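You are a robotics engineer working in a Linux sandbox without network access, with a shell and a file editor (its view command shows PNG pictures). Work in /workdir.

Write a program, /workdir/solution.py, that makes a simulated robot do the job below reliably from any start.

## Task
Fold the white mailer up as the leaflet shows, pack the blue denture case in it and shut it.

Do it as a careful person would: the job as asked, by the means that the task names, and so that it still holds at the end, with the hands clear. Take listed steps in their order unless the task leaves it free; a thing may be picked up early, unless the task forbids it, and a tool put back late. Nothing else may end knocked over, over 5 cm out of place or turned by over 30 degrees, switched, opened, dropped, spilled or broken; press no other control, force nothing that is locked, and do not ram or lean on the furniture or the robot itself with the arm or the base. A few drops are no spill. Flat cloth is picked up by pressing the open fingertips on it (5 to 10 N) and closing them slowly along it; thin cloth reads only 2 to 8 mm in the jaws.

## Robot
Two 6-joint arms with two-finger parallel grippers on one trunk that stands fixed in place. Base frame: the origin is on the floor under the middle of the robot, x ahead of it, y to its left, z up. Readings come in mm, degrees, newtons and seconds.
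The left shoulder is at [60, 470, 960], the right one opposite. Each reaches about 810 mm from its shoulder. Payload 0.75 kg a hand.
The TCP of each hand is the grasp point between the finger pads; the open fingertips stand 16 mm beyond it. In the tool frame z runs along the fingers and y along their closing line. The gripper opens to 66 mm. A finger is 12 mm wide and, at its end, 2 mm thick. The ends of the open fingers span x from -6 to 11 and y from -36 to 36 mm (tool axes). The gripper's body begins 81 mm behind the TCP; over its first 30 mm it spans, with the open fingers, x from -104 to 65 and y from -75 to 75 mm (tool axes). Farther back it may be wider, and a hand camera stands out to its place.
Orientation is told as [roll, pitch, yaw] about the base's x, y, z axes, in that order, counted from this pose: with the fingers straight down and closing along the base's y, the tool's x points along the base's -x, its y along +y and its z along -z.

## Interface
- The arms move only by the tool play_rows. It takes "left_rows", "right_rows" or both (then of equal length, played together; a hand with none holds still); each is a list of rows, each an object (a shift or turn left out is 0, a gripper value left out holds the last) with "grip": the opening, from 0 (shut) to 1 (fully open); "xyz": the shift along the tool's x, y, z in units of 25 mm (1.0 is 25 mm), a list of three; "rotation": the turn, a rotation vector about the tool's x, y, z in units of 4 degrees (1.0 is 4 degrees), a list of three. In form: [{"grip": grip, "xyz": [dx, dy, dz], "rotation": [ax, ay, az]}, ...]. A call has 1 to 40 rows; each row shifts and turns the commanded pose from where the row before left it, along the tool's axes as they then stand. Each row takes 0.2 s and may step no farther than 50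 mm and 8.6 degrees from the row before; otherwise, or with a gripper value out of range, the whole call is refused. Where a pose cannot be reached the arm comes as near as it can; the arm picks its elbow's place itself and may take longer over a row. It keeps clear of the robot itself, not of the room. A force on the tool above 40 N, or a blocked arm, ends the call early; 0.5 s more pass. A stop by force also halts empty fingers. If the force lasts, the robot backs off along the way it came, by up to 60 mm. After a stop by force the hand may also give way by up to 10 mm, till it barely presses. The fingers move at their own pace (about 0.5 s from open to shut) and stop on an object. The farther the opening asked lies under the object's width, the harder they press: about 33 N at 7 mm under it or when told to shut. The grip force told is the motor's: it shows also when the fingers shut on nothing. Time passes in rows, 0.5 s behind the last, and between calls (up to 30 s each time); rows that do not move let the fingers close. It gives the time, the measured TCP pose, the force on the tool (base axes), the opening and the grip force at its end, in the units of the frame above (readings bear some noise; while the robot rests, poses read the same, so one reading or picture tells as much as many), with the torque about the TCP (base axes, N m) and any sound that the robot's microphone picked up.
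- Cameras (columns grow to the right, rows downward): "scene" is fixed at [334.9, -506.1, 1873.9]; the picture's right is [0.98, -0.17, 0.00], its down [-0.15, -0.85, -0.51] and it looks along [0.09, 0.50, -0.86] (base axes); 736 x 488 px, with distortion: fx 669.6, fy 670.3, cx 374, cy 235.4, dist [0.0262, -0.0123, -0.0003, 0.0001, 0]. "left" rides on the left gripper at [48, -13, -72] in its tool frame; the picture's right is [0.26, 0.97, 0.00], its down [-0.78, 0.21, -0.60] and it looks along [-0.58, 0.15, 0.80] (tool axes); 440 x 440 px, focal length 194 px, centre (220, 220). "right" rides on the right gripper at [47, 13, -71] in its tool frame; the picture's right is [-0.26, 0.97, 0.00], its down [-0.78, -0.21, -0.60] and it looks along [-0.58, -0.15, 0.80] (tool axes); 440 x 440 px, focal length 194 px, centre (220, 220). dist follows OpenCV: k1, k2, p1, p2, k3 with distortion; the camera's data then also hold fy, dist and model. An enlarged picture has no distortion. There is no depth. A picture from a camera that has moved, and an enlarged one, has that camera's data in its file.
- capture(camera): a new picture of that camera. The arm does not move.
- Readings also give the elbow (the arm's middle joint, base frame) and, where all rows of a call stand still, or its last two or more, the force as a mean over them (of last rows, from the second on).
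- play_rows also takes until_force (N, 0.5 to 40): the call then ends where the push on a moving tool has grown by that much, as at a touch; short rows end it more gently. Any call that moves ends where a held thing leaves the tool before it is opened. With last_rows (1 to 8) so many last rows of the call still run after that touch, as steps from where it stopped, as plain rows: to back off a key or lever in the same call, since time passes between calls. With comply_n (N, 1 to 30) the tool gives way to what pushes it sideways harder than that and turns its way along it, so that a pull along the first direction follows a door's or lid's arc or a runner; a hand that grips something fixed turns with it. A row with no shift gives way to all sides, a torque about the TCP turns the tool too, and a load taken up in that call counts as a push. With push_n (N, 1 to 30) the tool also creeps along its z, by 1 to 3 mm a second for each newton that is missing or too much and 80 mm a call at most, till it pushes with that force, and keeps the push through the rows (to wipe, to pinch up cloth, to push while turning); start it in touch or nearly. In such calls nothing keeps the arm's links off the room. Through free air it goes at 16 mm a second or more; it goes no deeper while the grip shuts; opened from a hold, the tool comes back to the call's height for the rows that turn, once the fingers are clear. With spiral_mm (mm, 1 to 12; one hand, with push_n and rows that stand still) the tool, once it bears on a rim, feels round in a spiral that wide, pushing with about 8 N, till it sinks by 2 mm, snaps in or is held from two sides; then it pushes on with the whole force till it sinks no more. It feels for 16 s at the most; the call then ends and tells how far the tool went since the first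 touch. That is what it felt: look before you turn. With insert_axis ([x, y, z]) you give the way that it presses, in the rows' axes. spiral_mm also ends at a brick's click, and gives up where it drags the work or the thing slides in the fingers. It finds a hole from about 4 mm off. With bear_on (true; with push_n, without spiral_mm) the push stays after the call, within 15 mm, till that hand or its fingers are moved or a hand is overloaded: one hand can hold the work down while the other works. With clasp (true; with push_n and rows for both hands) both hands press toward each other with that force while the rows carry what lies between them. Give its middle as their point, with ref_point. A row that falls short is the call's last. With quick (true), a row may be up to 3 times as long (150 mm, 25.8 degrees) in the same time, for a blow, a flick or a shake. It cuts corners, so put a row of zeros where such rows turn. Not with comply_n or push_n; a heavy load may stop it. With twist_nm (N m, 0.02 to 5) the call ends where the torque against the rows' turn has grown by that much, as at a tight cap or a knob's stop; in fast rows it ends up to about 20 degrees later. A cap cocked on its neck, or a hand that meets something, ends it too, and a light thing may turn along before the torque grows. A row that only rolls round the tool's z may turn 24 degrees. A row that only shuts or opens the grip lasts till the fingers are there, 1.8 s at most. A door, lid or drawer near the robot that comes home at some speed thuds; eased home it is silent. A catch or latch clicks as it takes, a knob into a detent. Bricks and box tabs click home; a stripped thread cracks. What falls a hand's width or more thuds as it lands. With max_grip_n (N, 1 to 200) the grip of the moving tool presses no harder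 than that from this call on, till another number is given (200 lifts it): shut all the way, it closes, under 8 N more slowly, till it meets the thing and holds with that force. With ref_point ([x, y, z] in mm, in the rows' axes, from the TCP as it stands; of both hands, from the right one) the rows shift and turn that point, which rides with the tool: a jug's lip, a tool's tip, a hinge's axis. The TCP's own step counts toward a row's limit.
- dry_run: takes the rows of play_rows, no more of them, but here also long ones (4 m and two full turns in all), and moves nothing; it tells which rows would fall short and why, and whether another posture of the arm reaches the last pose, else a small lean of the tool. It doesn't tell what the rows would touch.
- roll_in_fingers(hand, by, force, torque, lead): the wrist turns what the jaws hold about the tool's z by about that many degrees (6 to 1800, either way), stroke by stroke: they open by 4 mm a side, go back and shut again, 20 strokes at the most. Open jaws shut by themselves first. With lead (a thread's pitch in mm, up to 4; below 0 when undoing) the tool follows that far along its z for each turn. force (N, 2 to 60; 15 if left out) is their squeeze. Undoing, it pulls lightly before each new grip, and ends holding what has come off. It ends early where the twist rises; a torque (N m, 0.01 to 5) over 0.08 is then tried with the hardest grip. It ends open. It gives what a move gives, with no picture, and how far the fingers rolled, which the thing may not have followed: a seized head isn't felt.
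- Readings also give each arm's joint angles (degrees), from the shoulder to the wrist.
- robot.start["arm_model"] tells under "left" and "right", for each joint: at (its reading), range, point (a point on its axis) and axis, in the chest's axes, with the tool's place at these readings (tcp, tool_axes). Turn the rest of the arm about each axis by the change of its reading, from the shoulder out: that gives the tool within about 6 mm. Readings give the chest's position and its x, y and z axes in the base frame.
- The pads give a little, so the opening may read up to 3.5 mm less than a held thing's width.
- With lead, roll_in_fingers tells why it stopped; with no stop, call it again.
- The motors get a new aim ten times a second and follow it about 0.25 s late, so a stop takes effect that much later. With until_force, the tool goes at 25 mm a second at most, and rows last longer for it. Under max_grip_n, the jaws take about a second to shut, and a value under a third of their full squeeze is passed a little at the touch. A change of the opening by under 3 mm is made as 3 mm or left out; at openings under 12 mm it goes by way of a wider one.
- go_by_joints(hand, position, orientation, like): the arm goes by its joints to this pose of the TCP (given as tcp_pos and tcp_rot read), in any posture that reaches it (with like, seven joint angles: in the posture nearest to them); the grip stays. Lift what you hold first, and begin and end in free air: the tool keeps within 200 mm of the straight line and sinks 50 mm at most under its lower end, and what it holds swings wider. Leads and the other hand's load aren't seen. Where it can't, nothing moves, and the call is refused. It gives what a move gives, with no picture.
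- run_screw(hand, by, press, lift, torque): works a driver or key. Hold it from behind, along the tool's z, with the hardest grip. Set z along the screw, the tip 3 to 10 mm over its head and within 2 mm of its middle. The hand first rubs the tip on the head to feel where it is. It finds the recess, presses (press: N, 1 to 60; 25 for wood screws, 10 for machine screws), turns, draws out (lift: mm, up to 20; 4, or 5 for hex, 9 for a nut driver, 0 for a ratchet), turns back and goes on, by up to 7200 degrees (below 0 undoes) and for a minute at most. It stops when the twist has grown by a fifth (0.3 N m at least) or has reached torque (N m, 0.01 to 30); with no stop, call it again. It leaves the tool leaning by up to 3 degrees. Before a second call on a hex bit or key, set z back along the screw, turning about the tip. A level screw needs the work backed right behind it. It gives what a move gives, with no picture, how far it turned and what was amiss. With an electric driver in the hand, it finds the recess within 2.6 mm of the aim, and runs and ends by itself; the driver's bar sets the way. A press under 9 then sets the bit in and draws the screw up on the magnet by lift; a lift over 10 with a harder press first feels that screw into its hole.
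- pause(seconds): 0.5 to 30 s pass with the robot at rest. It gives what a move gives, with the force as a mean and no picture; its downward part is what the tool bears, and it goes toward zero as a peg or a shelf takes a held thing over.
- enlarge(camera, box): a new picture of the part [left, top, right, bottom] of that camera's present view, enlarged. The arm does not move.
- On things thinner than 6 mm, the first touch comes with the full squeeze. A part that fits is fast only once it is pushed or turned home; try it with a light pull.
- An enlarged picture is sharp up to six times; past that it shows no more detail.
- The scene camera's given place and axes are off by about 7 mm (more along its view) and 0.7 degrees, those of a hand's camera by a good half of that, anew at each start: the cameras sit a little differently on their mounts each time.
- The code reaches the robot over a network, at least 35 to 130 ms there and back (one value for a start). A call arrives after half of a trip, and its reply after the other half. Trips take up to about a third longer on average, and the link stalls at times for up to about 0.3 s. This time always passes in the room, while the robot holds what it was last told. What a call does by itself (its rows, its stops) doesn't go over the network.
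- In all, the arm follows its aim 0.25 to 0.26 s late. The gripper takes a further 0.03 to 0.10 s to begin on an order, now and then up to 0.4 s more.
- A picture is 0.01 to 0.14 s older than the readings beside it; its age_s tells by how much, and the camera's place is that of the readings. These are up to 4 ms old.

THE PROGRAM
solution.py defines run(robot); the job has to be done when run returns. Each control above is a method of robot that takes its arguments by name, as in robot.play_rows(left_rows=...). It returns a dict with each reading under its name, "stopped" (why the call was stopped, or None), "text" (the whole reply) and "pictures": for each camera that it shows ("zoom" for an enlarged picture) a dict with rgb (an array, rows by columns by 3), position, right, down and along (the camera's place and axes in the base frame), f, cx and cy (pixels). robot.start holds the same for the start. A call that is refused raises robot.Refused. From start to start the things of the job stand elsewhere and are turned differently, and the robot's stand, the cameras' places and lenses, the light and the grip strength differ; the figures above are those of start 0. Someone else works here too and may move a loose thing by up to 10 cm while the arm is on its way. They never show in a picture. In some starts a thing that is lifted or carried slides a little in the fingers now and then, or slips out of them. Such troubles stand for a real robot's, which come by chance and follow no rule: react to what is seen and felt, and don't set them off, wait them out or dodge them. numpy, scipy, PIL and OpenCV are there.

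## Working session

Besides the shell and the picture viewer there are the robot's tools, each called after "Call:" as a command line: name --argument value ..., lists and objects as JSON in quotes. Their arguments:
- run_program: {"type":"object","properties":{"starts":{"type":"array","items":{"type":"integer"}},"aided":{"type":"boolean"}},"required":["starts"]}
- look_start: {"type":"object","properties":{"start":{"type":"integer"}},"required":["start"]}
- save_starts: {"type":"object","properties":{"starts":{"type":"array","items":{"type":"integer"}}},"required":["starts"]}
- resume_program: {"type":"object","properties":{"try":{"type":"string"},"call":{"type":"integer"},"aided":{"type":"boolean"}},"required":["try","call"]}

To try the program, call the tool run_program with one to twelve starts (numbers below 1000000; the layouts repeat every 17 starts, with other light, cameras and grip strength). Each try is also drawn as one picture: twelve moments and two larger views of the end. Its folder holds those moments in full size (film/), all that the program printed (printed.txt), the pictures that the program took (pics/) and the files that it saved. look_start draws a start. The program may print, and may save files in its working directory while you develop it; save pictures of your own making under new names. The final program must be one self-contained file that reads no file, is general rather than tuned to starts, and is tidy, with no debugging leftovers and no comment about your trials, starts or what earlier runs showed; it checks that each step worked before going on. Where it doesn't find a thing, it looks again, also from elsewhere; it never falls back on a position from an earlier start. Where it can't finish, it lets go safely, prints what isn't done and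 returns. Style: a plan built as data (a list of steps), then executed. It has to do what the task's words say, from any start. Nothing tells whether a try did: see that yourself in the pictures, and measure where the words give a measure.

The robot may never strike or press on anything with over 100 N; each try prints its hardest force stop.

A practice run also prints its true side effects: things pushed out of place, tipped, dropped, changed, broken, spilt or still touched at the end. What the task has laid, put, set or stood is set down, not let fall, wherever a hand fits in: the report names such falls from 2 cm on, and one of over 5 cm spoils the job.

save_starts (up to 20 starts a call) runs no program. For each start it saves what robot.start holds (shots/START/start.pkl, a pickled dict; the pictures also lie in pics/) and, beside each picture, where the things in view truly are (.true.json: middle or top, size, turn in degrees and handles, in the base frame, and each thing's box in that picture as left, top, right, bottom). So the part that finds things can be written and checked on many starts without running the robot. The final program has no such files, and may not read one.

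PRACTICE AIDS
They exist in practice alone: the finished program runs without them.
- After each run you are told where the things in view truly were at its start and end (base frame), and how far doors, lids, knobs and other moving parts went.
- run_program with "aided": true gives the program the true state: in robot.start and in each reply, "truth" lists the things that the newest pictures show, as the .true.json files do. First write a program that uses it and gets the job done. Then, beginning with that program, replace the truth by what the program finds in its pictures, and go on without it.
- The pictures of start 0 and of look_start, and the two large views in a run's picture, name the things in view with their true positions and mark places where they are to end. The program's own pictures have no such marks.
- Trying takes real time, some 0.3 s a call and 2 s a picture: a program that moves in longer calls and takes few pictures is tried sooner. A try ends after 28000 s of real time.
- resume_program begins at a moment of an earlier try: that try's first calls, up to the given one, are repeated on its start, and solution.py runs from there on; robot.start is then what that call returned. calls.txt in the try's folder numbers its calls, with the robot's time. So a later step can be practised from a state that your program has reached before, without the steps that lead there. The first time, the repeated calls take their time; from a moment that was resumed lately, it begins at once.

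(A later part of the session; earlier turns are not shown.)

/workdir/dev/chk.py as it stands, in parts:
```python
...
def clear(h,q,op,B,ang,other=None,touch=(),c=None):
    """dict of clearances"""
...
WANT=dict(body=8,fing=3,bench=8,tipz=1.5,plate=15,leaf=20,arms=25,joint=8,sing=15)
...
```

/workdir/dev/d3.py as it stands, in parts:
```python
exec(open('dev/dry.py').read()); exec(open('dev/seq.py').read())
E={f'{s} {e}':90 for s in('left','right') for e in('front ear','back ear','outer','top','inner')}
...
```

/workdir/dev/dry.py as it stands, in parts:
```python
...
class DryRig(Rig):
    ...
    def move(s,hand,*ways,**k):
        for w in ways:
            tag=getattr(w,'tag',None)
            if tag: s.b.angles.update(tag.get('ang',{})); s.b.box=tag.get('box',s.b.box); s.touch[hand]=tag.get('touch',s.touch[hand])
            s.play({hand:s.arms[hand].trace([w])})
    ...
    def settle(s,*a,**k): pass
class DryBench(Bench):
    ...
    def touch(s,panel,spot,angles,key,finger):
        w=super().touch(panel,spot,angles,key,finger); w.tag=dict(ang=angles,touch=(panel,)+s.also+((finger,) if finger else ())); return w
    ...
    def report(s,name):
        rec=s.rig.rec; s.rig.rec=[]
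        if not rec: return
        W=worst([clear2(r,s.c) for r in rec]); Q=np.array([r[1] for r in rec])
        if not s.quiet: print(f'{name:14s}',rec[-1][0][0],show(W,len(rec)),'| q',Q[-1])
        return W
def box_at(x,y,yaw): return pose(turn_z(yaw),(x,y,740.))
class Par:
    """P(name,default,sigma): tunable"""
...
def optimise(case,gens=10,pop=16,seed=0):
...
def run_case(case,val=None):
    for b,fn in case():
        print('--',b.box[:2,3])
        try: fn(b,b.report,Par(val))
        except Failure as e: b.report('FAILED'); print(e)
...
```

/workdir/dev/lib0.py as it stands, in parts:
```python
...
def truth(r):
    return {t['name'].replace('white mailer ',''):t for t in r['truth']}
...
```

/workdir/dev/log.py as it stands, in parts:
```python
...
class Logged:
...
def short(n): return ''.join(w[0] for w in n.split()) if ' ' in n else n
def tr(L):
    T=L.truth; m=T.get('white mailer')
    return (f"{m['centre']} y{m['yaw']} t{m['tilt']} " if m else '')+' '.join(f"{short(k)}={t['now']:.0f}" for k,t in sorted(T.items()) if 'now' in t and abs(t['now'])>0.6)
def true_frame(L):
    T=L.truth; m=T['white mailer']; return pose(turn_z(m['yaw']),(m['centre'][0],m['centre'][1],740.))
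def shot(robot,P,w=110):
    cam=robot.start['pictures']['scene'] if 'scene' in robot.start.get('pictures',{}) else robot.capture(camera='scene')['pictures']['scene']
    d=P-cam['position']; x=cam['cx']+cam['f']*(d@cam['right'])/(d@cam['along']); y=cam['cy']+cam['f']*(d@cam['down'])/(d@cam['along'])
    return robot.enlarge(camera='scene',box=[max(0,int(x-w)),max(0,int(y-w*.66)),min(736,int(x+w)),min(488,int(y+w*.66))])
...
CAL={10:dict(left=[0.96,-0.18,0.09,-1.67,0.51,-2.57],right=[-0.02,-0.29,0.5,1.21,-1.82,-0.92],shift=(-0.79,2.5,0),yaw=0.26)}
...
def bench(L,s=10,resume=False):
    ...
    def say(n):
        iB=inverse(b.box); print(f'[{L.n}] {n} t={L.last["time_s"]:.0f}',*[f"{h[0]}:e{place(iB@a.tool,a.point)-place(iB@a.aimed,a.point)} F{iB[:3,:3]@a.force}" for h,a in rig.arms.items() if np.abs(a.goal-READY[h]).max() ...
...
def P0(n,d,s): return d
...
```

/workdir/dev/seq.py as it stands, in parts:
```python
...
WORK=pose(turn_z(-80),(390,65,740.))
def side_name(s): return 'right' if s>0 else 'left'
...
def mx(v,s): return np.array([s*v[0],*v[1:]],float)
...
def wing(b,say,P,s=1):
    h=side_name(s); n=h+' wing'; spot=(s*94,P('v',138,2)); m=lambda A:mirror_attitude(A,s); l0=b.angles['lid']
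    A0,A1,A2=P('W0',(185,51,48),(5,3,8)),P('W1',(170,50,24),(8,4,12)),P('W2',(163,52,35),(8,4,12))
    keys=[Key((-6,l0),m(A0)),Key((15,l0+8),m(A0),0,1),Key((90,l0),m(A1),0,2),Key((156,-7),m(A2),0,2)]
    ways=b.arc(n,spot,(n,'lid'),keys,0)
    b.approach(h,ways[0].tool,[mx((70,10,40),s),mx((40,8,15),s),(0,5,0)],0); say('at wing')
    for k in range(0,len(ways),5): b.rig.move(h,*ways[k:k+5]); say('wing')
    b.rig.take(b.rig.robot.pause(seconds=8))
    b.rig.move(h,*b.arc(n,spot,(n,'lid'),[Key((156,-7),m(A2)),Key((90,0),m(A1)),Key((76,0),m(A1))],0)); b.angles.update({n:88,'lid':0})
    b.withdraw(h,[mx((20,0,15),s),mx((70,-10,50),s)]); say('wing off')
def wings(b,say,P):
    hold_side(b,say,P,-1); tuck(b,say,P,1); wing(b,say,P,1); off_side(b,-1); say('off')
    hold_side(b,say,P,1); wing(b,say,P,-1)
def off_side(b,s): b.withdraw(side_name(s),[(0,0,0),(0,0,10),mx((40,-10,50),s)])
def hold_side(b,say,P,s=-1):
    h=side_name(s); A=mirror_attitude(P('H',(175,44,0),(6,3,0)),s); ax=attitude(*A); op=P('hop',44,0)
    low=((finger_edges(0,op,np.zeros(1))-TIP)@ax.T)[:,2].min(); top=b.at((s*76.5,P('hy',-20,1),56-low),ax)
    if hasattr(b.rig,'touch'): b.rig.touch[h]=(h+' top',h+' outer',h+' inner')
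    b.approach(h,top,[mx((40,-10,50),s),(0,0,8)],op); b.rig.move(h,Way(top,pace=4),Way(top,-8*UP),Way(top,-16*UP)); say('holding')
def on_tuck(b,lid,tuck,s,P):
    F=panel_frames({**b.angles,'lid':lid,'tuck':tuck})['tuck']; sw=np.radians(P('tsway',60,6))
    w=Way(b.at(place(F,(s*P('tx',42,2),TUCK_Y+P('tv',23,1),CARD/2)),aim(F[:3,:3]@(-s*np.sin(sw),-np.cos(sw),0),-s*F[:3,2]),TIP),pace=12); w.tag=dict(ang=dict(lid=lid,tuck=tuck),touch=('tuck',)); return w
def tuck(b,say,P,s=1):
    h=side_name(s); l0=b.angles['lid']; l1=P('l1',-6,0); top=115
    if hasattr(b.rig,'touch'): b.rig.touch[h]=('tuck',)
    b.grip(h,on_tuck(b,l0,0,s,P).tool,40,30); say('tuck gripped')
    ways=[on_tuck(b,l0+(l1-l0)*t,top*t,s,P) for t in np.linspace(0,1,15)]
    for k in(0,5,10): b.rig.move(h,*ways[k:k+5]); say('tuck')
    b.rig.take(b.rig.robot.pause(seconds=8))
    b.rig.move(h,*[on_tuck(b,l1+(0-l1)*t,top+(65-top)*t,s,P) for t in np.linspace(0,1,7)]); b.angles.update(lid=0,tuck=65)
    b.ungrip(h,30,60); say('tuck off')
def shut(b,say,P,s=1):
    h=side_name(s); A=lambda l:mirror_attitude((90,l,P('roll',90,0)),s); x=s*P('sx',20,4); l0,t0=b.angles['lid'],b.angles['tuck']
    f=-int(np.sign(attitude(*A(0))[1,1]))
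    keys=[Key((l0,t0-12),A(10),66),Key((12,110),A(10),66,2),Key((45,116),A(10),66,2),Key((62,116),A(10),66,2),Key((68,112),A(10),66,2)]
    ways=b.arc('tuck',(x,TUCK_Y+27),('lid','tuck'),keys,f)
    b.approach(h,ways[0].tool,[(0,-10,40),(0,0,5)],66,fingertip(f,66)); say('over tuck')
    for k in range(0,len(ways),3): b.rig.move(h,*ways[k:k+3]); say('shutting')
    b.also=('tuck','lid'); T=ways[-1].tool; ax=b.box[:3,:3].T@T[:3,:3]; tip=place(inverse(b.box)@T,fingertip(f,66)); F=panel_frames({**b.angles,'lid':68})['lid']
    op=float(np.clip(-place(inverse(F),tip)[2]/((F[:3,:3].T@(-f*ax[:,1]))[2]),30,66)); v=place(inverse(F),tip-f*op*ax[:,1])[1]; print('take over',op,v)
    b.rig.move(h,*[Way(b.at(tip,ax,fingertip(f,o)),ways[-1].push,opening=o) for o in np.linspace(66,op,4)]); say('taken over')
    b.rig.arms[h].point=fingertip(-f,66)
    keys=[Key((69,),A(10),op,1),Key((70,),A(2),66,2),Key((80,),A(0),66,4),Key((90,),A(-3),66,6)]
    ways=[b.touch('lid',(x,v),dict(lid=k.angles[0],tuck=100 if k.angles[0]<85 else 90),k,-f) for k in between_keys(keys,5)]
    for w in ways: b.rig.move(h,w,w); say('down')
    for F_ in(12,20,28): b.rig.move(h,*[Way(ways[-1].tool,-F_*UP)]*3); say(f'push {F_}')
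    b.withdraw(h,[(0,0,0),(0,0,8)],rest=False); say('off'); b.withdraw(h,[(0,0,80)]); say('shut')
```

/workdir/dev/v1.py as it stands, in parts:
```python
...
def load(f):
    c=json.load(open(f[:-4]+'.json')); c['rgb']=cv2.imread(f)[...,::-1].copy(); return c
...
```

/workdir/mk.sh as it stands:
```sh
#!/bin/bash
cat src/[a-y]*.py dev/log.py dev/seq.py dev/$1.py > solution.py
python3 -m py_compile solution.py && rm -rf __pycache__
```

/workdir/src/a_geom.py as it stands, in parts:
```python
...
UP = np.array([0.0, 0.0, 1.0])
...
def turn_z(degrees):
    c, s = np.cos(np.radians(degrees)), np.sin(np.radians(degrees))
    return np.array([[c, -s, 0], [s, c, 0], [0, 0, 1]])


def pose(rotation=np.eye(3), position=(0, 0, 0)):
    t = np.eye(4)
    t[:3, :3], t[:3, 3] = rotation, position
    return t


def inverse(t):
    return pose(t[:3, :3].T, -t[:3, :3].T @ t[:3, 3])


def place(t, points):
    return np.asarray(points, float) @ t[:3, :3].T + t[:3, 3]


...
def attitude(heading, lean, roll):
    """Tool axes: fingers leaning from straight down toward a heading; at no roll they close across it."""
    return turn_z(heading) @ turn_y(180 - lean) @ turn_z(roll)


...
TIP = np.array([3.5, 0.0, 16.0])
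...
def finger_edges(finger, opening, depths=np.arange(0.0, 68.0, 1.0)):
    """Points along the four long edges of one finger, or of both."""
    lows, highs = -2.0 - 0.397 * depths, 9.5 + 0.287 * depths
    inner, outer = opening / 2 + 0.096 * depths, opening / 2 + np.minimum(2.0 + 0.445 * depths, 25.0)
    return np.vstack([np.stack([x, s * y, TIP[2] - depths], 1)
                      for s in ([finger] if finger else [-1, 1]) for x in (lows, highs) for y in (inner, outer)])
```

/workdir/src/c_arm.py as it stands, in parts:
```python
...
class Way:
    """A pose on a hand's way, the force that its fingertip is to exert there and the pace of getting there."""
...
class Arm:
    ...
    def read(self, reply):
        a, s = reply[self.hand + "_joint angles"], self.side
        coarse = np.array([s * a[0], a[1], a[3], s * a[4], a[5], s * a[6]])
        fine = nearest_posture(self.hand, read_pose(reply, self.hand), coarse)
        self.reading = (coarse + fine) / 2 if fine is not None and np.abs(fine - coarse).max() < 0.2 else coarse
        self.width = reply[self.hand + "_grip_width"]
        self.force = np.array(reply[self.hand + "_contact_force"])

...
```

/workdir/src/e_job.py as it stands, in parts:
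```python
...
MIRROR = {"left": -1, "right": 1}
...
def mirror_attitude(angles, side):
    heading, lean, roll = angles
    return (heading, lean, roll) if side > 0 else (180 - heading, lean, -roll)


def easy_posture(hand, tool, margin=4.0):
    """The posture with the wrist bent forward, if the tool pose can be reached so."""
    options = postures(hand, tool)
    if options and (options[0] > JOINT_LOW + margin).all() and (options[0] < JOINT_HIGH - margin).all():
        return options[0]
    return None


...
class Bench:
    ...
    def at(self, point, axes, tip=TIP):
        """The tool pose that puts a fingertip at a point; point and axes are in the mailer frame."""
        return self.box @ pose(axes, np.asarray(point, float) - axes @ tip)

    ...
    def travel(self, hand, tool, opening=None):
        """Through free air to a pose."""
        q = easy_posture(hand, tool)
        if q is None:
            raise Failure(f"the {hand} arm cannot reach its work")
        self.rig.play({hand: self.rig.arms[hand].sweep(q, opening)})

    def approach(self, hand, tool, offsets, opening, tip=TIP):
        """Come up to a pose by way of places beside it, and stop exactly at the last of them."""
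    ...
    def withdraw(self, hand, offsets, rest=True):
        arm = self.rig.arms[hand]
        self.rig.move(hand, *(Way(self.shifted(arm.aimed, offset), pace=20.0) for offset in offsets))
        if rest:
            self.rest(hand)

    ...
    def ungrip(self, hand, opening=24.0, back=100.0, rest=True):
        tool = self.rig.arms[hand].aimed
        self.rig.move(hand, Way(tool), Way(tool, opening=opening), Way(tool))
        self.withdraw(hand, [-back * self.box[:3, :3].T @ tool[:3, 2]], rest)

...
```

View /workdir/runs/040_start10/film.png

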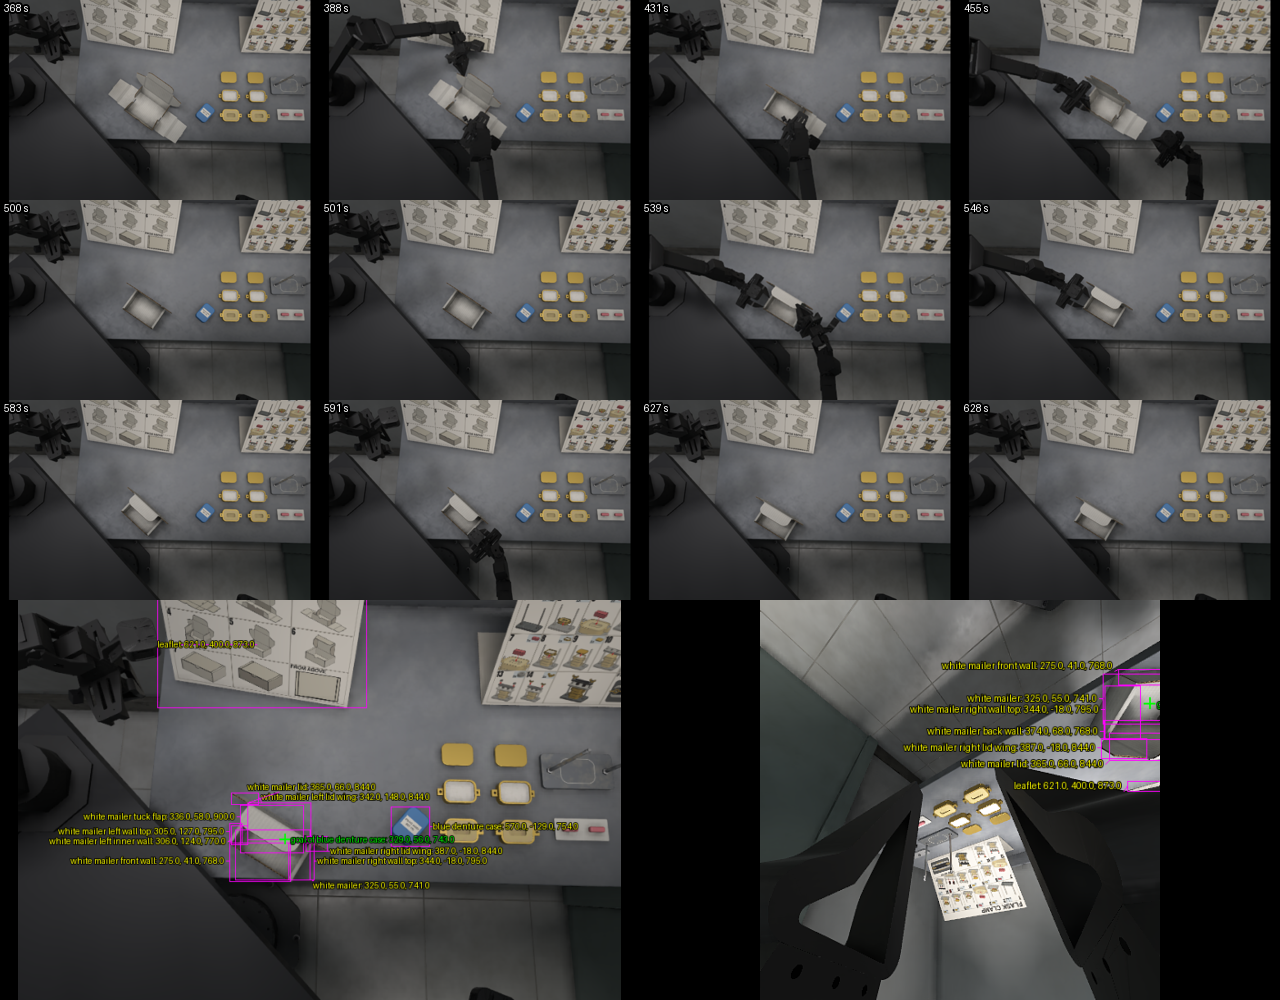

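```bash
cd /workdir; python3 - <<'E'
s=open('dev/seq.py').read()
a=s.index('def wings('); b=s.index('def on_tuck(')
s=s[:a]+'''def wings(b,say,P):
    hold_case(b,say,P,-1); tuck(b,say,P,1); wing(b,say,P,1); off_case(b,-1); say('off')
    hold_case(b,say,P,1); wing(b,say,P,-1)
def off_case(b,s): b.withdraw(side_name(s),[(0,0,0),(0,0,10),mx((10,-25,45),s),mx((50,-70,60),s)])
def hold_case(b,say,P,s=-1,force=20):
    h=side_name(s); A=mirror_attitude(P('H'+h,(120,25,150),(12,3,15)),s); ax=attitude(*A); op=P('hop',24,0)
    low=((finger_edges(0,op,np.zeros(1))-TIP)@ax.T)[:,2].min(); top=b.at((s*P('hx',4,1),P('hy',-5,3),31-low),ax)
    if hasattr(b.rig,'touch'): b.rig.touch[h]=()
    b.approach(h,top,[mx((50,-70,65),s),mx((10,-25,50),s),(0,0,8)],op); b.rig.move(h,Way(top,pace=4),Way(top,-force/2*UP),Way(top,-force*UP)); say('holding')
def pack(b,say,P,case,h='right'):
    lean=P('lean',25,2); ax=attitude(90,lean,180); put=b.at((0,5,3+13),ax); opts=[]
    for t in(0,180):
        T=case@pose(turn_z(t))@pose(ax,np.array((0,0,13))-ax@TIP); q=easy_posture(h,T)
        if q is not None: opts.append((np.abs(q-easy_posture(h,put)).sum(),t,T))
    T=min(opts)[2]; up=lambda T,z:pose(T[:3,:3],T[:3,3]+(0,0,z))
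    b.rig.arms[h].point=TIP; b.travel(h,up(T,90),66); b.rig.move(h,Way(up(T,25))); b.rig.settle(h); b.rig.move(h,Way(T,pace=10))
    b.rig.move(h,Way(T,opening=0),*[Way(T)]*5,max_grip_n=15); say('case gripped')
    b.rig.move(h,Way(up(T,100))); say('lifted')
    b.approach(h,put,[(0,-50,100),(0,-8,70),(0,0,45)],None); b.rig.move(h,Way(up(put,1),pace=8),Way(put)); say('down')
    b.rig.move(h,Way(put,opening=66),Way(put),Way(put),max_grip_n=200); b.withdraw(h,[(0,-12,45),(0,-60,70)]); say('packed')
'''+s[b:]
s=s.replace("spot=(s*94,P('v',138,2))","spot=(s*100,P('v',148,1))")
open('dev/seq.py','w').write(s)
E
cat > dev/d2.py <<'E'
exec(open('dev/dry.py').read()); exec(open('dev/seq.py').read())
E={f'{s} {e}':90 for s in('left','right') for e in('front ear','back ear','outer','top','inner')}
def case():
    yield DryBench(WORK,front=89,back=89,lid=7,**E),wings
def case2():
    yield DryBench(WORK,front=89,back=89,lid=9,**E),lambda b,say,P:pack(b,say,P,box_at(570,-127,92))
run_case(case2)
if len(sys.argv)>1: optimise(case,gens=14,pop=16)
else: run_case(case)
E
export OMP_NUM_THREADS=1 OPENBLAS_NUM_THREADS=1; python3 dev/d2.py opt | cut -c1-200; python3 -c "
import json; print([t for t in json.load(open('shots/10/pics/000_scene.true.json'))['things'] if 'case' in t['name'] or 'inside' in t['name']])" 2>&1 | tail -1 | cut -c1-700; ls shots/10/pics
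```

```text
-- [390.  65.]
case gripped   r joint=17 sing=43 | q [  39.   53.   66.  -22.   43. -129.]
lifted         r joint=20 | q [  39.   44.   64.  -18.   54. -134.]
down           r !body=-9(rail/tuck@3/21) !fing=-8(f-1/right wing@4/21) plate=37 joint=9 | q [  65.   61.   49.  -24.   57. -114.]
packed         r body=14 fing=4 plate=34 joint=9 | q [ 25. -22. 112.   0.  75.   0.]
cost 35.42 -> 6.01 {'Hleft': [109, 28, 161], 'hop': 24, 'hx': 4, 'hy': -8, 'l1': -6, 'tsway': 72, 'tx': 43, 'tv': 23, 'v': 148, 'W0': [189, 48, 50], 'W1': [161, 52, 18], 'W2': [163, 51, 25], 'Hright':
-- [390.  65.]
holding        l plate=30 sing=35 body=13 fing=3 | q [-60.  36.  97.  40.  35. 117.]
tuck gripped   r arms=37 body=14 fing=3 | q [36. 43. 79. 88. 57. 57.]
tuck           r body=14 fing=3 arms=37 | q [ 38.  40.  89. 103.  51.  15.]
tuck           r !body=3(OTHER cam/tuck@8/10) fing=3 arms=31 | q [ 39.  42.  95. 125.  55. -38.]
tuck           r !body=-2(OTHER cam/tuck@4/10) !fing=1(f-1/right wing@9/10) arms=34 joint=19 | q [ 39.  51.  91. 133.  68. -80.]
tuck off       r !body=-2(OTHER cam/tuck@3/36) !fing=1(f-1/right wing@0/36) arms=26 joint=19 | q [ 25. -22. 112.   0.  75.   0.]
at wing        r joint=15 !body=4(OTHER cam/tuck@0/14) fing=3 | q [ 32.  55.  54.  52.  67. -46.]
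wing           r !body=-4(OTHER cam/tuck@4/5) fing=3 arms=74 joint=16 | q [ 33.  49.  67.  54.  63. -51.]
wing           r !body=-3(OTHER cam/tuck@0/5) fing=3 arms=59 joint=24 | q [ 37.  40.  85.  66.  46. -70.]
wing           r !body=-0(OTHER cam/tuck@0/5) fing=3 arms=45 sing=31 | q [ 42.  36.  94.  81.  31. -89.]
wing           r !body=6(OTHER cam/tuck@0/5) fing=3 arms=35 sing=31 | q [ 43.  38.  89.  75.  31. -78.]
wing           r body=12 !fing=3(f-1/lid@3/4) arms=31 sing=31 | q [ 43.  41.  82.  69.  32. -68.]
wing off       r !body=4(OTHER cam/tuck@9/31) !fing=3(f-1/lid@0/31) arms=31 sing=31 | q [ 25. -22. 112.   0.  75.   0.]
off            l !body=2(cam/tuck@1/35) fing=3 plate=29 sing=35 | q [-25. -22. 112.   0.  75.   0.]
holding        r plate=41 joint=17 !body=0(cam/tuck@29/34) !fing=1(f-1/front@32/34) | q [  65.   53.   62.  -24.   49. -135.]
at wing        l leaf=51 !body=4(OTHER cam/tuck@0/14) !fing=1(OTHER f-1/front@0/14) | q [-19.  29. 106. -67.  49.  68.]
wing           l !body=-4(OTHER cam/tuck@4/5) !fing=1(OTHER f-1/front@0/5) arms=67 | q [-21.  25. 113. -71.  47.  71.]
wing           l !body=-2(OTHER cam/tuck@0/5) !fing=1(OTHER f-1/front@0/5) arms=54 sing=35 | q [-27.  20. 124. -94.  35.  96.]
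wing           l !body=1(OTHER cam/tuck@0/5) !fing=1(OTHER f-1/front@0/5) arms=34 sing=26 | q [ -35.   19.  128. -126.   26.  128.]
wing           l !body=5(OTHER cam/tuck@0/5) !fing=1(OTHER f-1/front@0/5) !arms=24(f-1@4/5) sing=23 | q [ -37.   21.  123. -121.   23.  118.]
wing           l body=12 !fing=1(OTHER f-1/front@0/4) !arms=23(f-1@1/4) sing=23 | q [ -36.   23.  119. -113.   23.  107.]
wing off       l !body=4(OTHER cam/tuck@9/34) !fing=1(OTHER f-1/front@0/34) !arms=23(f-1@2/34) sing=23 | q [-25. -22. 112.   0.  75.   0.]
[{'name': 'blue denture case', 'centre': [570.0, -127.0, 754.0], 'size': [56.0, 80.0, 28.0], 'yaw': 92.0, 'tilt': 0, 'foot_top_z': [740.0, 768.0], 'box': [454, 251, 502, 299]}, {'name': 'white mailer inside', 'top': [431.0, 60.0, 743.0], 'size': [112.0, 76.0], 'yaw': -40.0}]
000_left.json
000_left.png
000_left.true.json
000_right.json
000_right.png
000_right.true.json
000_scene.json
000_scene.png
000_scene.true.json
```

```bash
cd /workdir; cat > dev/d3.py <<'E'
exec(open('dev/dry.py').read()); exec(open('dev/seq.py').read())
E={f'{s} {e}':90 for s in('left','right') for e in('front ear','back ear','outer','top','inner')}; E.update(front=89,back=89)
import multiprocessing as mp
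def job(a):
    h,angs=a; s=MIRROR[h]; out=[]
    for spot in[(s*x,y) for x in(-8,4,14) for y in(-18,-5)]:
      for hd in range(60,220,15):
        for lean in(15,22,29,36,43):
          for roll in range(-180,180,20):
            A=mirror_attitude((hd,lean,roll),s); ax=attitude(*A); q=easy_posture(h,WORK@pose(ax,np.array([*spot,33.])-ax@TIP),10)
            if q is None or abs(q[3])>130 or abs(q[5])>160 or q[4]<18: continue
            sc=[]
            for an in angs:
                W=clear(h,q,16,WORK,{**E,**an},None,(),None); sc.append(min((v[0]/WANT[k],k,v[1]) for k,v in W.items() if k not in('tipz','joint','sing')))
                if sc[-1][0]<0.5: break
            else: out.append((min(sc),spot,(hd,lean,roll),q))
    return h,sorted(out,key=lambda t:-t[0][0])[:8]
A=lambda o,h,w:[dict(lid=-6,tuck=115,**{h+' wing':w}),{'lid':18,'tuck':62,o+' wing':60,h+' wing':w},{'lid':8,'tuck':62,o+' wing':110,h+' wing':w}]
with mp.Pool(2) as p:
  for h,R in p.map(job,[('left',A('right','left',0)),('right',A('left','right',88))]):
    for o in R: print(h,round(o[0][0],2),o[0][1:],*o[1:])
E
export OMP_NUM_THREADS=1 OPENBLAS_NUM_THREADS=1; time python3 dev/d3.py
```

```text
real	0m16.076s
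user	0m24.680s
sys	0m2.661s
```

```bash
cd /workdir; python3 - <<'E'
s=open('dev/seq.py').read()
a=s.index('def wings('); b=s.index('def off_case(')
s=s[:a]+'''def wings(b,say,P):
    hold_case(b,say,P,1); wing(b,say,P,-1); off_case(b,1); say('off')
    hold_case(b,say,P,-1); wing(b,say,P,1); off_case(b,-1); say('off')
def off_side(b,s): b.withdraw(side_name(s),[(0,0,0),mx((3,0,10),s),mx((50,-10,40),s)])
def hold_side(b,say,P,s=-1):
    h=side_name(s); A=mirror_attitude((180,P('Hl',33,1),180),s); ax=attitude(*A); op=P('sop',30,0)
    E=(finger_edges(0,op,np.zeros(1))-TIP)@ax.T; top=b.at(np.array((s*81,P('shy',-22,2),55))-E[E[:,2]<E[:,2].min()+.01].mean(0),ax); F=b.box[:3,:3]@(-s*3,0,-15)
    if hasattr(b.rig,'touch'): b.rig.touch[h]=(h+' top',h+' outer',h+' inner')
    b.approach(h,top,[mx((50,-10,40),s),(0,0,8)],op); b.rig.move(h,Way(top,pace=4),Way(top,-6*UP),Way(top,F)); say('holding')
'''+s[b:]
s=s.replace("-s*F[:3,2]),TIP)","P('troll',-1,0)*s*F[:3,2]),TIP)").replace("top=115","top=108")
s=s.replace("P('H'+h,(120,25,150),(12,3,15))","P('H'+h,(109,26,161),(12,3,15))")
s=s.replace("b.approach(h,put,[(0,-50,100),(0,-8,70),(0,0,45)],None)","b.approach(h,put,[(60,-75,95),(0,-45,80),(0,-18,55),(0,-5,30)],None)")
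open('dev/seq.py','w').write(s)
E
cat > dev/d3.py <<'E'
exec(open('dev/dry.py').read()); exec(open('dev/seq.py').read())
E={f'{s} {e}':90 for s in('left','right') for e in('front ear','back ear','outer','top','inner','wing')}
for s in(-1,1):
  for troll in(1,-1):
    for sw,tx in((-20,0),(0,15),(15,20),(30,20),(45,35),(60,42)):
      b=DryBench(WORK,front=89,back=89,lid=3,**E); P=Par(dict(troll=np.array(troll),tsway=np.array(sw),tx=np.array(tx)))
      try: hold_side(b,lambda n:b.rig.rec.clear(),P,-s); tuck(b,lambda n:None,P,s); b.report(f'{s} {troll} {sw}')
      except Failure as e: pass
E
export OMP_NUM_THREADS=1 OPENBLAS_NUM_THREADS=1; python3 dev/d3.py | cut -d'|' -f1; python3 dev/d2.py opt | cut -c1-330 | awk 'NR<7 || /!/'
```

```text
-1 1 0         l !plate=7(@44/77) !arms=0(box@45/77) joint=16 !body=-3(rail/front@45/77) fing=4 
-1 1 15        l !plate=5(@44/76) arms=32 joint=22 sing=38 !body=-3(rail/front@43/76) fing=4 
-1 1 30        l !plate=10(@43/81) arms=62 sing=16 !body=-2(rail/front@44/81) !fing=2(f-1/left wing@44/81) 
-1 -1 60       l !joint=5(q4@60/98) sing=34 !body=6(OTHER cam/tuck@63/98) !fing=-8(f+1/left wing@57/98) 
1 1 30         r arms=62 joint=9 !sing=10(@31/86) !body=-2(rail/front@47/86) !fing=2(f+1/right wing@46/86) 
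1 -1 60        r joint=22 sing=36 !body=6(OTHER cam/tuck@61/93) !fing=-8(f-1/right wing@55/93) 
-- [390.  65.]
case gripped   r joint=17 sing=43 | q [  39.   53.   66.  -22.   43. -129.]
lifted         r joint=20 | q [  39.   44.   64.  -18.   54. -134.]
down           r !body=2(rail/tuck@2/20) !fing=-2(f-1/right wing@3/20) plate=37 joint=9 | q [  65.   61.   49.  -24.   57. -114.]
packed         r body=14 fing=4 plate=34 joint=9 | q [ 25. -22. 112.   0.  75.   0.]
cost 4.1 -> 0.72 {'Hright': [102, 27, 181], 'hop': 24, 'hx': 3, 'hy': -8, 'v': 148, 'W0': [184, 49, 47], 'W1': [174, 50, 19], 'W2': [163, 51, 35], 'Hleft': [103, 27, 180]}
```

```bash
cd /workdir; python3 - <<'E'
s=open('dev/seq.py').read()
s=s.replace("l1=P('l1',-6,0); top=108","l1=P('l1',-24,1); top=120").replace("P('troll',-1,0)*s*F[:3,2]","s*F[:3,2]").replace("P('tsway',60,6)","P('tsway',12,5)").replace("P('tx',42,2)","P('tx',15,4)")
s=s.replace("on_tuck(b,l0+(l1-l0)*t,top*t,s,P)","on_tuck(b,l0+(l1-l0)*t*t,top*t,s,P)")
s=s.replace("l1+(0-l1)*t,top+(65-top)*t,s,P) for t in np.linspace(0,1,7)]); b.angles.update(lid=0,tuck=65)","l1+(-5-l1)*t,top+(68-top)*t,s,P) for t in np.linspace(0,1,7)]); b.angles.update(lid=-5,tuck=68)")
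s=s.replace("P('H'+h,(109,26,161),(12,3,15))","P('H'+h,(102,27,180),(12,3,15))").replace("P('hy',-5,3)","P('hy',-8,3)").replace("P('W0',(185,51,48),(5,3,8)),P('W1',(170,50,24)","P('W0',(185,50,47),(5,3,8)),P('W1',(172,50,21)")
s=s.replace("[(60,-75,95),(0,-45,80),(0,-18,55),(0,-5,30)]","[(110,-90,95),(0,-70,85),(0,-18,55),(0,-5,30)]")
s=s.replace("b.ungrip(h,30,60); say('tuck off')","b.ungrip(h,30,50,rest=False); say('tuck off')")
s=s.replace("b.approach(h,ways[0].tool,[(0,-10,40),(0,0,5)],66","b.approach(h,ways[0].tool,[(0,-30,30),(0,0,5)],66")
open('dev/seq.py','w').write(s)
E
cat > dev/d3.py <<'E'
exec(open('dev/dry.py').read()); exec(open('dev/seq.py').read())
E={f'{s} {e}':90 for s in('left','right') for e in('front ear','back ear','outer','top','inner','wing')}
def case(): yield DryBench(WORK,front=89,back=89,lid=3,**E),lambda b,say,P:(hold_side(b,say,P,1),tuck(b,say,P,-1),shut(b,say,P,-1))
run_case(case)
E
python3 dev/d3.py | cut -c1-170; python3 dev/d2.py | cut -c1-170 | grep '!'
```

```text
-- [390.  65.]
holding        r sing=42 body=19 fing=4 | q [45. 40. 86. 42. 42. 96.]
tuck gripped   l arms=69 body=19 fing=4 | q [-44.  30.  71.  -6.  68.  38.]
tuck           l body=17 fing=4 arms=61 sing=44 | q [-56.  22.  94.  37.  44.   5.]
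tuck           l body=13 fing=4 !arms=23(box@9/10) sing=43 | q [-65.  30. 105.  93.  56. -45.]
tuck           l !body=8(rail/front@4/5) fing=4 plate=34 !arms=4(box@3/5) joint=23 | q [-64.  47. 102. 117.  80. -61.]
tuck off       l !body=8(rail/front@0/13) fing=4 plate=34 !arms=3(box@1/13) joint=23 | q [-70.  21. 108.  81.  56. -37.]
over tuck      l body=14 fing=4 arms=42 | q [ -46.   36.   60.    8.   79. -147.]
shutting       l body=8 fing=4 arms=55 | q [ -47.   35.   64.    9.   76. -149.]
shutting       l !body=6(OTHER cam/tuck@0/3) fing=4 arms=46 | q [ -48.   34.   69.    9.   72. -151.]
shutting       l body=14 fing=4 arms=42 joint=23 | q [ -49.   33.   72.    9.   70. -152.]
shutting       l body=11 fing=3 arms=34 joint=20 | q [ -52.   32.   78.   10.   65. -155.]
shutting       l !fing=2(OTHER f+1/right wing@2/4) arms=30 joint=17 | q [ -53.   33.   83.   10.   60. -158.]
shutting       l !fing=2(OTHER f-1/right wing@3/4) arms=30 joint=15 | q [ -54.   35.   85.   11.   56. -160.]
take over 49.62395622820297 153.61188701328638
taken over     l !fing=1(f-1/lid@3/4) arms=30 joint=14 | q [ -55.   34.   86.   11.   56. -161.]
down           l !fing=-3(f+1/tuck@1/2) arms=30 joint=14 | q [ -55.   34.   86.   11.   56. -161.]
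down           l !fing=2(OTHER f-1/right wing@0/3) arms=30 joint=18 | q [ -53.   35.   83.    2.   61. -154.]
down           l !fing=2(OTHER f+1/right wing@0/2) arms=30 joint=22 | q [ -53.   36.   83.    1.   61. -153.]
down           l !fing=2(OTHER f+1/lid@0/2) arms=30 joint=23 | q [ -52.   36.   83.    0.   61. -152.]
down           l !fing=1(OTHER f+1/lid@0/2) arms=30 joint=24 | q [ -52.   37.   82.   -2.   62. -151.]
down           l fing=4 arms=30 | q [ -51.   38.   81.   -3.   62. -150.]
push 12        l fing=4 arms=30 | q [ -51.   38.   81.   -3.   62. -150.]
push 20        l fing=4 arms=30 | q [ -51.   38.   81.   -3.   62. -150.]
push 28        l fing=4 arms=30 | q [ -51.   38.   81.   -3.   62. -150.]
off            l fing=4 arms=30 | q [ -51.   37.   81.   -3.   63. -150.]
shut           l fing=4 arms=30 | q [-25. -22. 112.   0.  75.   0.]
holding        r plate=33 joint=18 sing=43 body=18 !fing=3(f-1/front@32/35) | q [  65.   52.   64.  -25.   46. -122.]
at wing        l leaf=57 arms=74 body=19 !fing=3(OTHER f-1/front@0/15) | q [-20.  27. 110. -74.  46.  74.]
wing           l body=11 !fing=3(OTHER f-1/front@0/5) arms=64 sing=44 | q [-22.  24. 117. -78.  44.  79.]
wing           l body=12 !fing=3(OTHER f-1/front@0/5) arms=50 sing=37 | q [-27.  21. 123. -91.  37.  96.]
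wing           l body=16 !fing=3(OTHER f-1/front@0/5) arms=35 sing=30 | q [ -32.   20.  124. -102.   30.  112.]
wing           l body=10 !fing=3(OTHER f-1/front@0/5) arms=29 sing=26 | q [ -35.   21.  122. -111.   26.  106.]
wing           l body=17 !fing=3(OTHER f-1/front@0/4) arms=27 sing=24 | q [ -36.   23.  119. -117.   24.  101.]
wing off       l body=13 !fing=3(OTHER f-1/front@0/33) arms=28 sing=24 | q [-25. -22. 112.   0.  75.   0.]
off            r !fing=3(f-1/front@0/35) plate=33 joint=18 sing=42 | q [ 25. -22. 112.   0.  75.   0.]
holding        l plate=28 sing=40 body=21 !fing=3(f+1/front@29/32) | q [-61.  37.  94.  37.  40.  94.]
at wing        r joint=17 body=22 !fing=3(OTHER f+1/front@0/14) | q [ 32.  53.  59.  55.  63. -51.]
wing           r body=15 !fing=3(OTHER f+1/front@0/5) arms=67 joint=18 | q [ 33.  47.  72.  58.  59. -56.]
wing           r body=15 !fing=3(OTHER f+1/front@0/5) arms=52 | q [ 36.  41.  83.  64.  49. -70.]
wing           r body=19 !fing=3(OTHER f+1/front@0/5) arms=36 sing=41 | q [ 39.  39.  87.  68.  41. -81.]
wing           r body=13 !fing=3(OTHER f+1/front@0/5) arms=30 sing=36 | q [ 42.  40.  86.  71.  36. -70.]
wing           r body=19 !fing=3(OTHER f+1/front@0/4) arms=28 sing=32 | q [ 43.  41.  83.  72.  32. -61.]
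wing off       r body=13 !fing=3(OTHER f+1/front@0/30) arms=28 sing=32 | q [ 25. -22. 112.   0.  75.   0.]
off            l body=21 !fing=3(f+1/front@0/32) plate=28 sing=40 | q [-25. -22. 112.   0.  75.   0.]
```

```bash
cd /workdir; sed -i "s/P('hy',-8,3)/P('hy',-6,3)/" dev/seq.py; sed -i 's/^run_case(case)/optimise(case,gens=8,pop=12)/' dev/d3.py; export OMP_NUM_THREADS=1 OPENBLAS_NUM_THREADS=1; python3 dev/d3.py | cut -c1-170 | head -9
```

```text
take over 49.62395622820297 153.61188701328638
take over 49.62395622820297 153.61188701328638
take over 49.62395622820302 153.6118870132864
take over 49.62395622820297 153.61188701328638
take over 49.62395622820297 153.61188701328638
take over 49.62395622820302 153.6118870132864
take over 49.62395622820297 153.61188701328638
take over 49.62395622820297 153.61188701328638
take over 49.62395622820297 153.61188701328638
```

```bash
cd /workdir; sed -i "s/; print('take over',op,v)//" dev/seq.py; export OMP_NUM_THREADS=1 OPENBLAS_NUM_THREADS=1; python3 dev/d3.py > /tmp/o.txt; cut -c1-170 /tmp/o.txt | head -11
```

```text
cost 4.8 -> 4.15 {'Hl': 35, 'sop': 30, 'shy': -20, 'l1': -23, 'tsway': 16, 'tx': 13, 'tv': 23, 'sx': 19, 'roll': 90}
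-- [390.  65.]
holding        r sing=42 body=19 fing=4 | q [44. 40. 87. 45. 42. 93.]
tuck gripped   l body=19 fing=4 | q [-43.  28.  75.  -9.  63.  41.]
tuck           l body=18 fing=4 arms=73 sing=38 | q [-55.  20.  97.  37.  38.   5.]
tuck           l body=14 fing=4 arms=35 sing=37 | q [-64.  28. 108.  99.  53. -50.]
tuck           l !body=7(rail/left inner@5/6) fing=4 plate=32 !arms=12(box@5/6) joint=24 | q [-63.  46. 105. 122.  80. -64.]
tuck off       l !body=7(rail/left inner@0/13) fing=4 plate=33 !arms=12(box@0/13) joint=24 | q [-69.  19. 112.  86.  51. -42.]
over tuck      l body=13 fing=4 arms=46 | q [ -46.   36.   60.    8.   79. -147.]
shutting       l body=10 fing=4 arms=54 | q [ -47.   35.   64.    9.   76. -149.]
shutting       l !body=8(OTHER cam/tuck@0/3) fing=4 arms=49 | q [ -48.   34.   69.    9.   72. -151.]
```

```bash
cd /workdir; sed -i "s/P('Hl',33,1)/P('Hl',37,1)/; s/P('l1',-24,1)/P('l1',-26,1)/; s/P('tsway',12,5)/P('tsway',15,5)/; s/P('tx',15,4)/P('tx',12,4)/" dev/seq.py
python3 - <<'E'
s=open('dev/log.py').read()
s=s.replace("def tr(L):\n    T=L.truth; m=T.get('white mailer')","SHOW=None\ndef tr(L):\n    T={k:v for k,v in L.truth.items() if SHOW is None or short(k) in SHOW}; m=L.truth.get('white mailer')")
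s+='''
def case_frame(L,s=10):
    t=L.truth['blue denture case']; sh=turn_z(-40)@np.array(CAL[s]['shift'],float); return pose(turn_z(t['yaw']),(t['centre'][0]+sh[0],t['centre'][1]+sh[1],740.))
'''
open('dev/log.py','w').write(s)
E
cat > dev/e16.py <<'E'
SHOW=('lid','llw','rlw','tf')
def main(L):
    b,look,say=bench(L,resume=True); look(); say('start')
    def say2(t):
        if t in('case gripped','down'): print(L.last['right_grip_width'],L.truth['blue denture case'])
        say(t)
    pack(b,say2,P0,case_frame(L)); look(); print(L.truth['blue denture case'],place(inverse(true_frame(L)),L.truth['blue denture case']['centre']))
    hold_case(b,say,P0,1); wing(b,say,P0,-1); off_case(b,1); look(); say('off')
    hold_case(b,say,P0,-1); wing(b,say,P0,1); off_case(b,-1); look(); say('end'); shot(L,place(b.box,(0,0,80)),90)
E
./mk.sh e16
```

```text
(no output)
```

Call:
resume_program --try "039_start10" --call 274 --aided true

```text
start 10: the program ran to its end; ended at 632 s after 68 calls; force stops 0; side effects: none; picture: runs/041_start10/film.png
truly, at the start (base frame, mm): white mailer middle [429.0, 57.0, 741.0], turned -40.0 degrees; blue denture case middle [570.0, -127.0, 754.0], turned 92.0 degrees; white mailer inside top [431.0, 60.0, 743.0], turned -40.0 degrees; white mailer left back ear middle [404.0, 178.0, 741.0], turned to 0.0 degrees (shut 90.0, open 0.0); white mailer left wall top middle [325.0, 144.0, 741.0], turned to 0.0 degrees (shut 90.0, open 0.0); white mailer left outer wall middle [348.0, 125.0, 741.0], turned to -0.0 degrees (shut 90.0, open 0.0); white mailer left inner wall middle [303.0, 163.0, 741.0], turned to 0.0 degrees (shut 90.0, open 0.0); white mailer left lid wing middle [463.0, 231.0, 741.0],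 turned to 0.0 degrees (shut 90.0, open 0.0); white mailer back wall middle [479.0, 117.0, 741.0], turned to -0.0 degrees (shut 90.0, open 0.0); white mailer left front ear middle [305.0, 61.0, 741.0], turned to -0.0 degrees (shut 90.0, open 0.0); white mailer lid middle [528.0, 175.0, 741.0], turned to -0.0 degrees (shut 90.0, open 0.0); white mailer front wall middle [379.0, -2.0, 741.0], turned to 0.0 degrees (shut 90.0, open 0.0); white mailer tuck flap middle [575.0, 231.0, 741.0], turned to -0.0 degrees (shut 90.0, open 0.0); white mailer right front ear middle [454.0, -64.0, 741.0], turned to -0.0 degrees (shut 90.0, open 0.0); white mailer right back ear middle [552.0, 53.0, 741.0], turned to 0.0 degrees (shut 90.0, open 0.0); white mailer right lid wing middle [594.0, 120.0, 741.0], turned to 0.0 degrees (shut 90.0, open 0.0)
truly, at the end (base frame, mm): white mailer middle [380.0, 70.0, 741.0], turned -80.0 degrees; blue denture case middle [387.0, 66.0, 757.0], turned 100.0 degrees; white mailer inside top [384.0, 71.0, 743.0], turned -80.0 degrees; white mailer left lid wing middle [394.0, 138.0, 843.0], turned to 99.1 degrees (shut 90.0, open 0.0); white mailer tuck flap middle [417.0, 77.0, 916.0], turned to 0.0 degrees (shut 90.0, open 0.0); white mailer left wall top middle [366.0, 144.0, 795.0], turned to 81.1 degrees (shut 90.0, open 0.0); white mailer lid middle [424.0, 78.0, 844.0], turned to 5.2 degrees (shut 90.0, open 0.0); white mailer left outer wall middle [366.0, 147.0, 768.0], turned to 89.5 degrees (shut 90.0, open 0.0); white mailer left inner wall middle [367.0, 140.0, 770.0], turned to 98.1 degrees (shut 90.0, open 0.0); white mailer left front ear middle [337.0, 139.0, 767.0], turned to 89.4 degrees (shut 90.0, open 0.0); leaflet middle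 [621.0, 400.0, 873.0], turned -53.0 degrees; white mailer back wall middle [430.0, 79.0, 768.0], turned to 90.9 degrees (shut 90.0, open 0.0); white mailer front wall middle [329.0, 61.0, 768.0], turned to 89.5 degrees (shut 90.0, open 0.0); white mailer right lid wing middle [432.0, -6.0, 844.0], turned to 24.4 degrees (shut 90.0, open 0.0); white mailer right wall top middle [393.0, -4.0, 795.0], turned to 82.5 degrees (shut 90.0, open 0.0)
truly, parts that move: white mailer left back ear turns from 90 (shut) to 0 (open) degrees: 0 at the start, 0 to 0 on the way, 0 at the end; white mailer left wall top turns from 90 (shut) to 0 (open) degrees: 0 at the start, 0 to 81.1 on the way, 81.1 at the end; white mailer left outer wall turns from 90 (shut) to 0 (open) degrees: -0 at the start, -0 to 90.5 on the way, 89.5 at the end; white mailer left inner wall turns from 90 (shut) to 0 (open) degrees: 0 at the start, 0 to 102.2 on the way, 98.1 at the end; white mailer left lid wing turns from 90 (shut) to 0 (open) degrees: 0 at the start, 0 to 166.6 on the way, 99.1 at the end; white mailer back wall turns from 90 (shut) to 0 (open) degrees: -0 at the start, -0 to 91.4 on the way, 90.9 at the end; white mailer left front ear turns from 90 (shut) to 0 (open) degrees: -0 at the start, -0 to 89.4 on the way, 89.4 at the end; white mailer lid turns from 90 (shut) to 0 (open) degrees: -0 at the start, -3.7 to 15.2 on the way, 5.2 at the end
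0 t0 llw=2 lid=9 rlw=1
[20] packed t=532 [382.0, 71.0, 741.0] y-78.0 t0 llw=2 lid=9 rlw=1
{'name': 'blue denture case', 'centre': [388.0, 67.0, 757.0], 'size': [56.0, 80.0, 28.0], 'yaw': 102.0, 'tilt': 0, 'foot_top_z': [743.0, 771.0]} [ 5.2  5.  17. ]
[27] holding t=543 r:e[2.1 1.7 0. ] F[ 0.3  4.5 23.5] [382.0, 71.0, 741.0] y-78.0 t0 llw=2 lid=9 rlw=1
[32] at wing t=550 l:e[-1.  -0.1  0.4] F[-1.9 -2.5  1.8] r:e[2.1 1.7 0.1] F[ 0.1  3.  21.4] [382.0, 71.0, 741.0] y-78.0 t0 llw=2 lid=9 rlw=1
[33] wing t=551 l:e[-0.4  0.5  0.7] F[1.3 4.4 1.1] r:e[2.1 1.7 0.1] F[ 0.5  3.5 21.2] [382.0, 71.0, 741.0] y-78.0 t0 llw=12 lid=15 rlw=1
[34] wing t=553 l:e[-2.8  4.1  1.2] F[-0.9  5.   0.1] r:e[2.1 1.6 0.1] F[ 0.2  3.4 22. ] [382.0, 71.0, 741.0] y-78.0 t0 llw=40 lid=15 rlw=1
[35] wing t=554 l:e[-0.5  2.3  1.3] F[-0.5  3.6 -2.2] r:e[2.2 1.6 0.1] F[-0.3  3.2 22.2] [382.0, 71.0, 741.0] y-78.0 t0 llw=91 lid=10 rlw=1
[36] wing t=556 l:e[0.1 1.1 0.5] F[-3.6 -2.2  1.2] r:e[2.2 1.7 0.1] F[-0.4  3.2 21.6] [382.0, 71.0, 741.0] y-78.0 t0 llw=129 lid=4 rlw=1
[37] wing t=558 l:e[-2.5  5.3  0. ] F[-4.2 -3.5  2.2] r:e[2.1 1.5 0. ] F[ 0.3  4.5 21.9] [382.0, 71.0, 741.0] y-78.0 t0 llw=166 lid=-3 rlw=1
[41] wing off t=574 r:e[2.  1.5 0.3] F[ 0.2  3.1 22. ] [382.0, 71.0, 741.0] y-78.0 t0 llw=99 lid=1 rlw=1
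[44] off t=583 [382.0, 71.0, 741.0] y-78.0 t0 llw=99 lid=1 rlw=1
[50] holding t=594 l:e[-2.3  1.1 -0.2] F[ 2.1  5.6 25.5] [382.0, 71.0, 741.0] y-78.0 t0 llw=99 lid=1 rlw=1
[55] at wing t=600 l:e[-2.2  1.  -0.2] F[ 1.   4.2 24.1] r:e[-1.1 -1.   1.3] F[ 0.4 -3.7  2. ] [382.0, 71.0, 741.0] y-78.0 t0 llw=99 lid=1 rlw=1
[56] wing t=602 l:e[-2.2  0.9 -0.3] F[ 1.   5.5 24.8] r:e[-0.4  0.1  2.1] F[-2.1  7.7 -1.6] [382.0, 71.0, 741.0] y-78.0 t0 llw=99 lid=8 rlw=9
[57] wing t=603 l:e[-2.4  0.9 -0.3] F[ 1.2  4.9 23.6] r:e[1.3 2.6 3. ] F[ 0.4  7.6 -3. ] [382.0, 71.0, 741.0] y-78.0 t0 llw=99 lid=11 rlw=34
[58] wing t=605 l:e[-2.4  0.9 -0.3] F[ 1.8  5.3 24.8] r:e[6.7 8.6 4.8] F[ 2.5  6.4 -2.1] [382.0, 71.0, 741.0] y-78.0 t0 llw=99 lid=11 rlw=49
[59] wing t=606 l:e[-2.5  0.9 -0.3] F[ 2.   4.6 24.9] r:e[16.  16.   3.7] F[ 6.7 -2.3  1.5] [382.0, 71.0, 741.0] y-78.0 t0 llw=99 lid=13 rlw=38
[60] wing t=608 l:e[-2.5  0.8 -0.3] F[ 1.6  4.5 25.7] r:e[17.  15.   1.4] F[ 5.1 -3.3  3. ] [382.0, 72.0, 741.0] y-78.0 t0 llw=99 lid=11 rlw=46
[64] wing off t=624 l:e[-2.  -1.4 -0.4] F[ 0.5  3.6 24.9] [380.0, 70.0, 741.0] y-80.0 t0 llw=99 lid=5 rlw=24
[67] end t=632 [380.0, 70.0, 741.0] y-80.0 t0 llw=99 lid=5 rlw=24
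```

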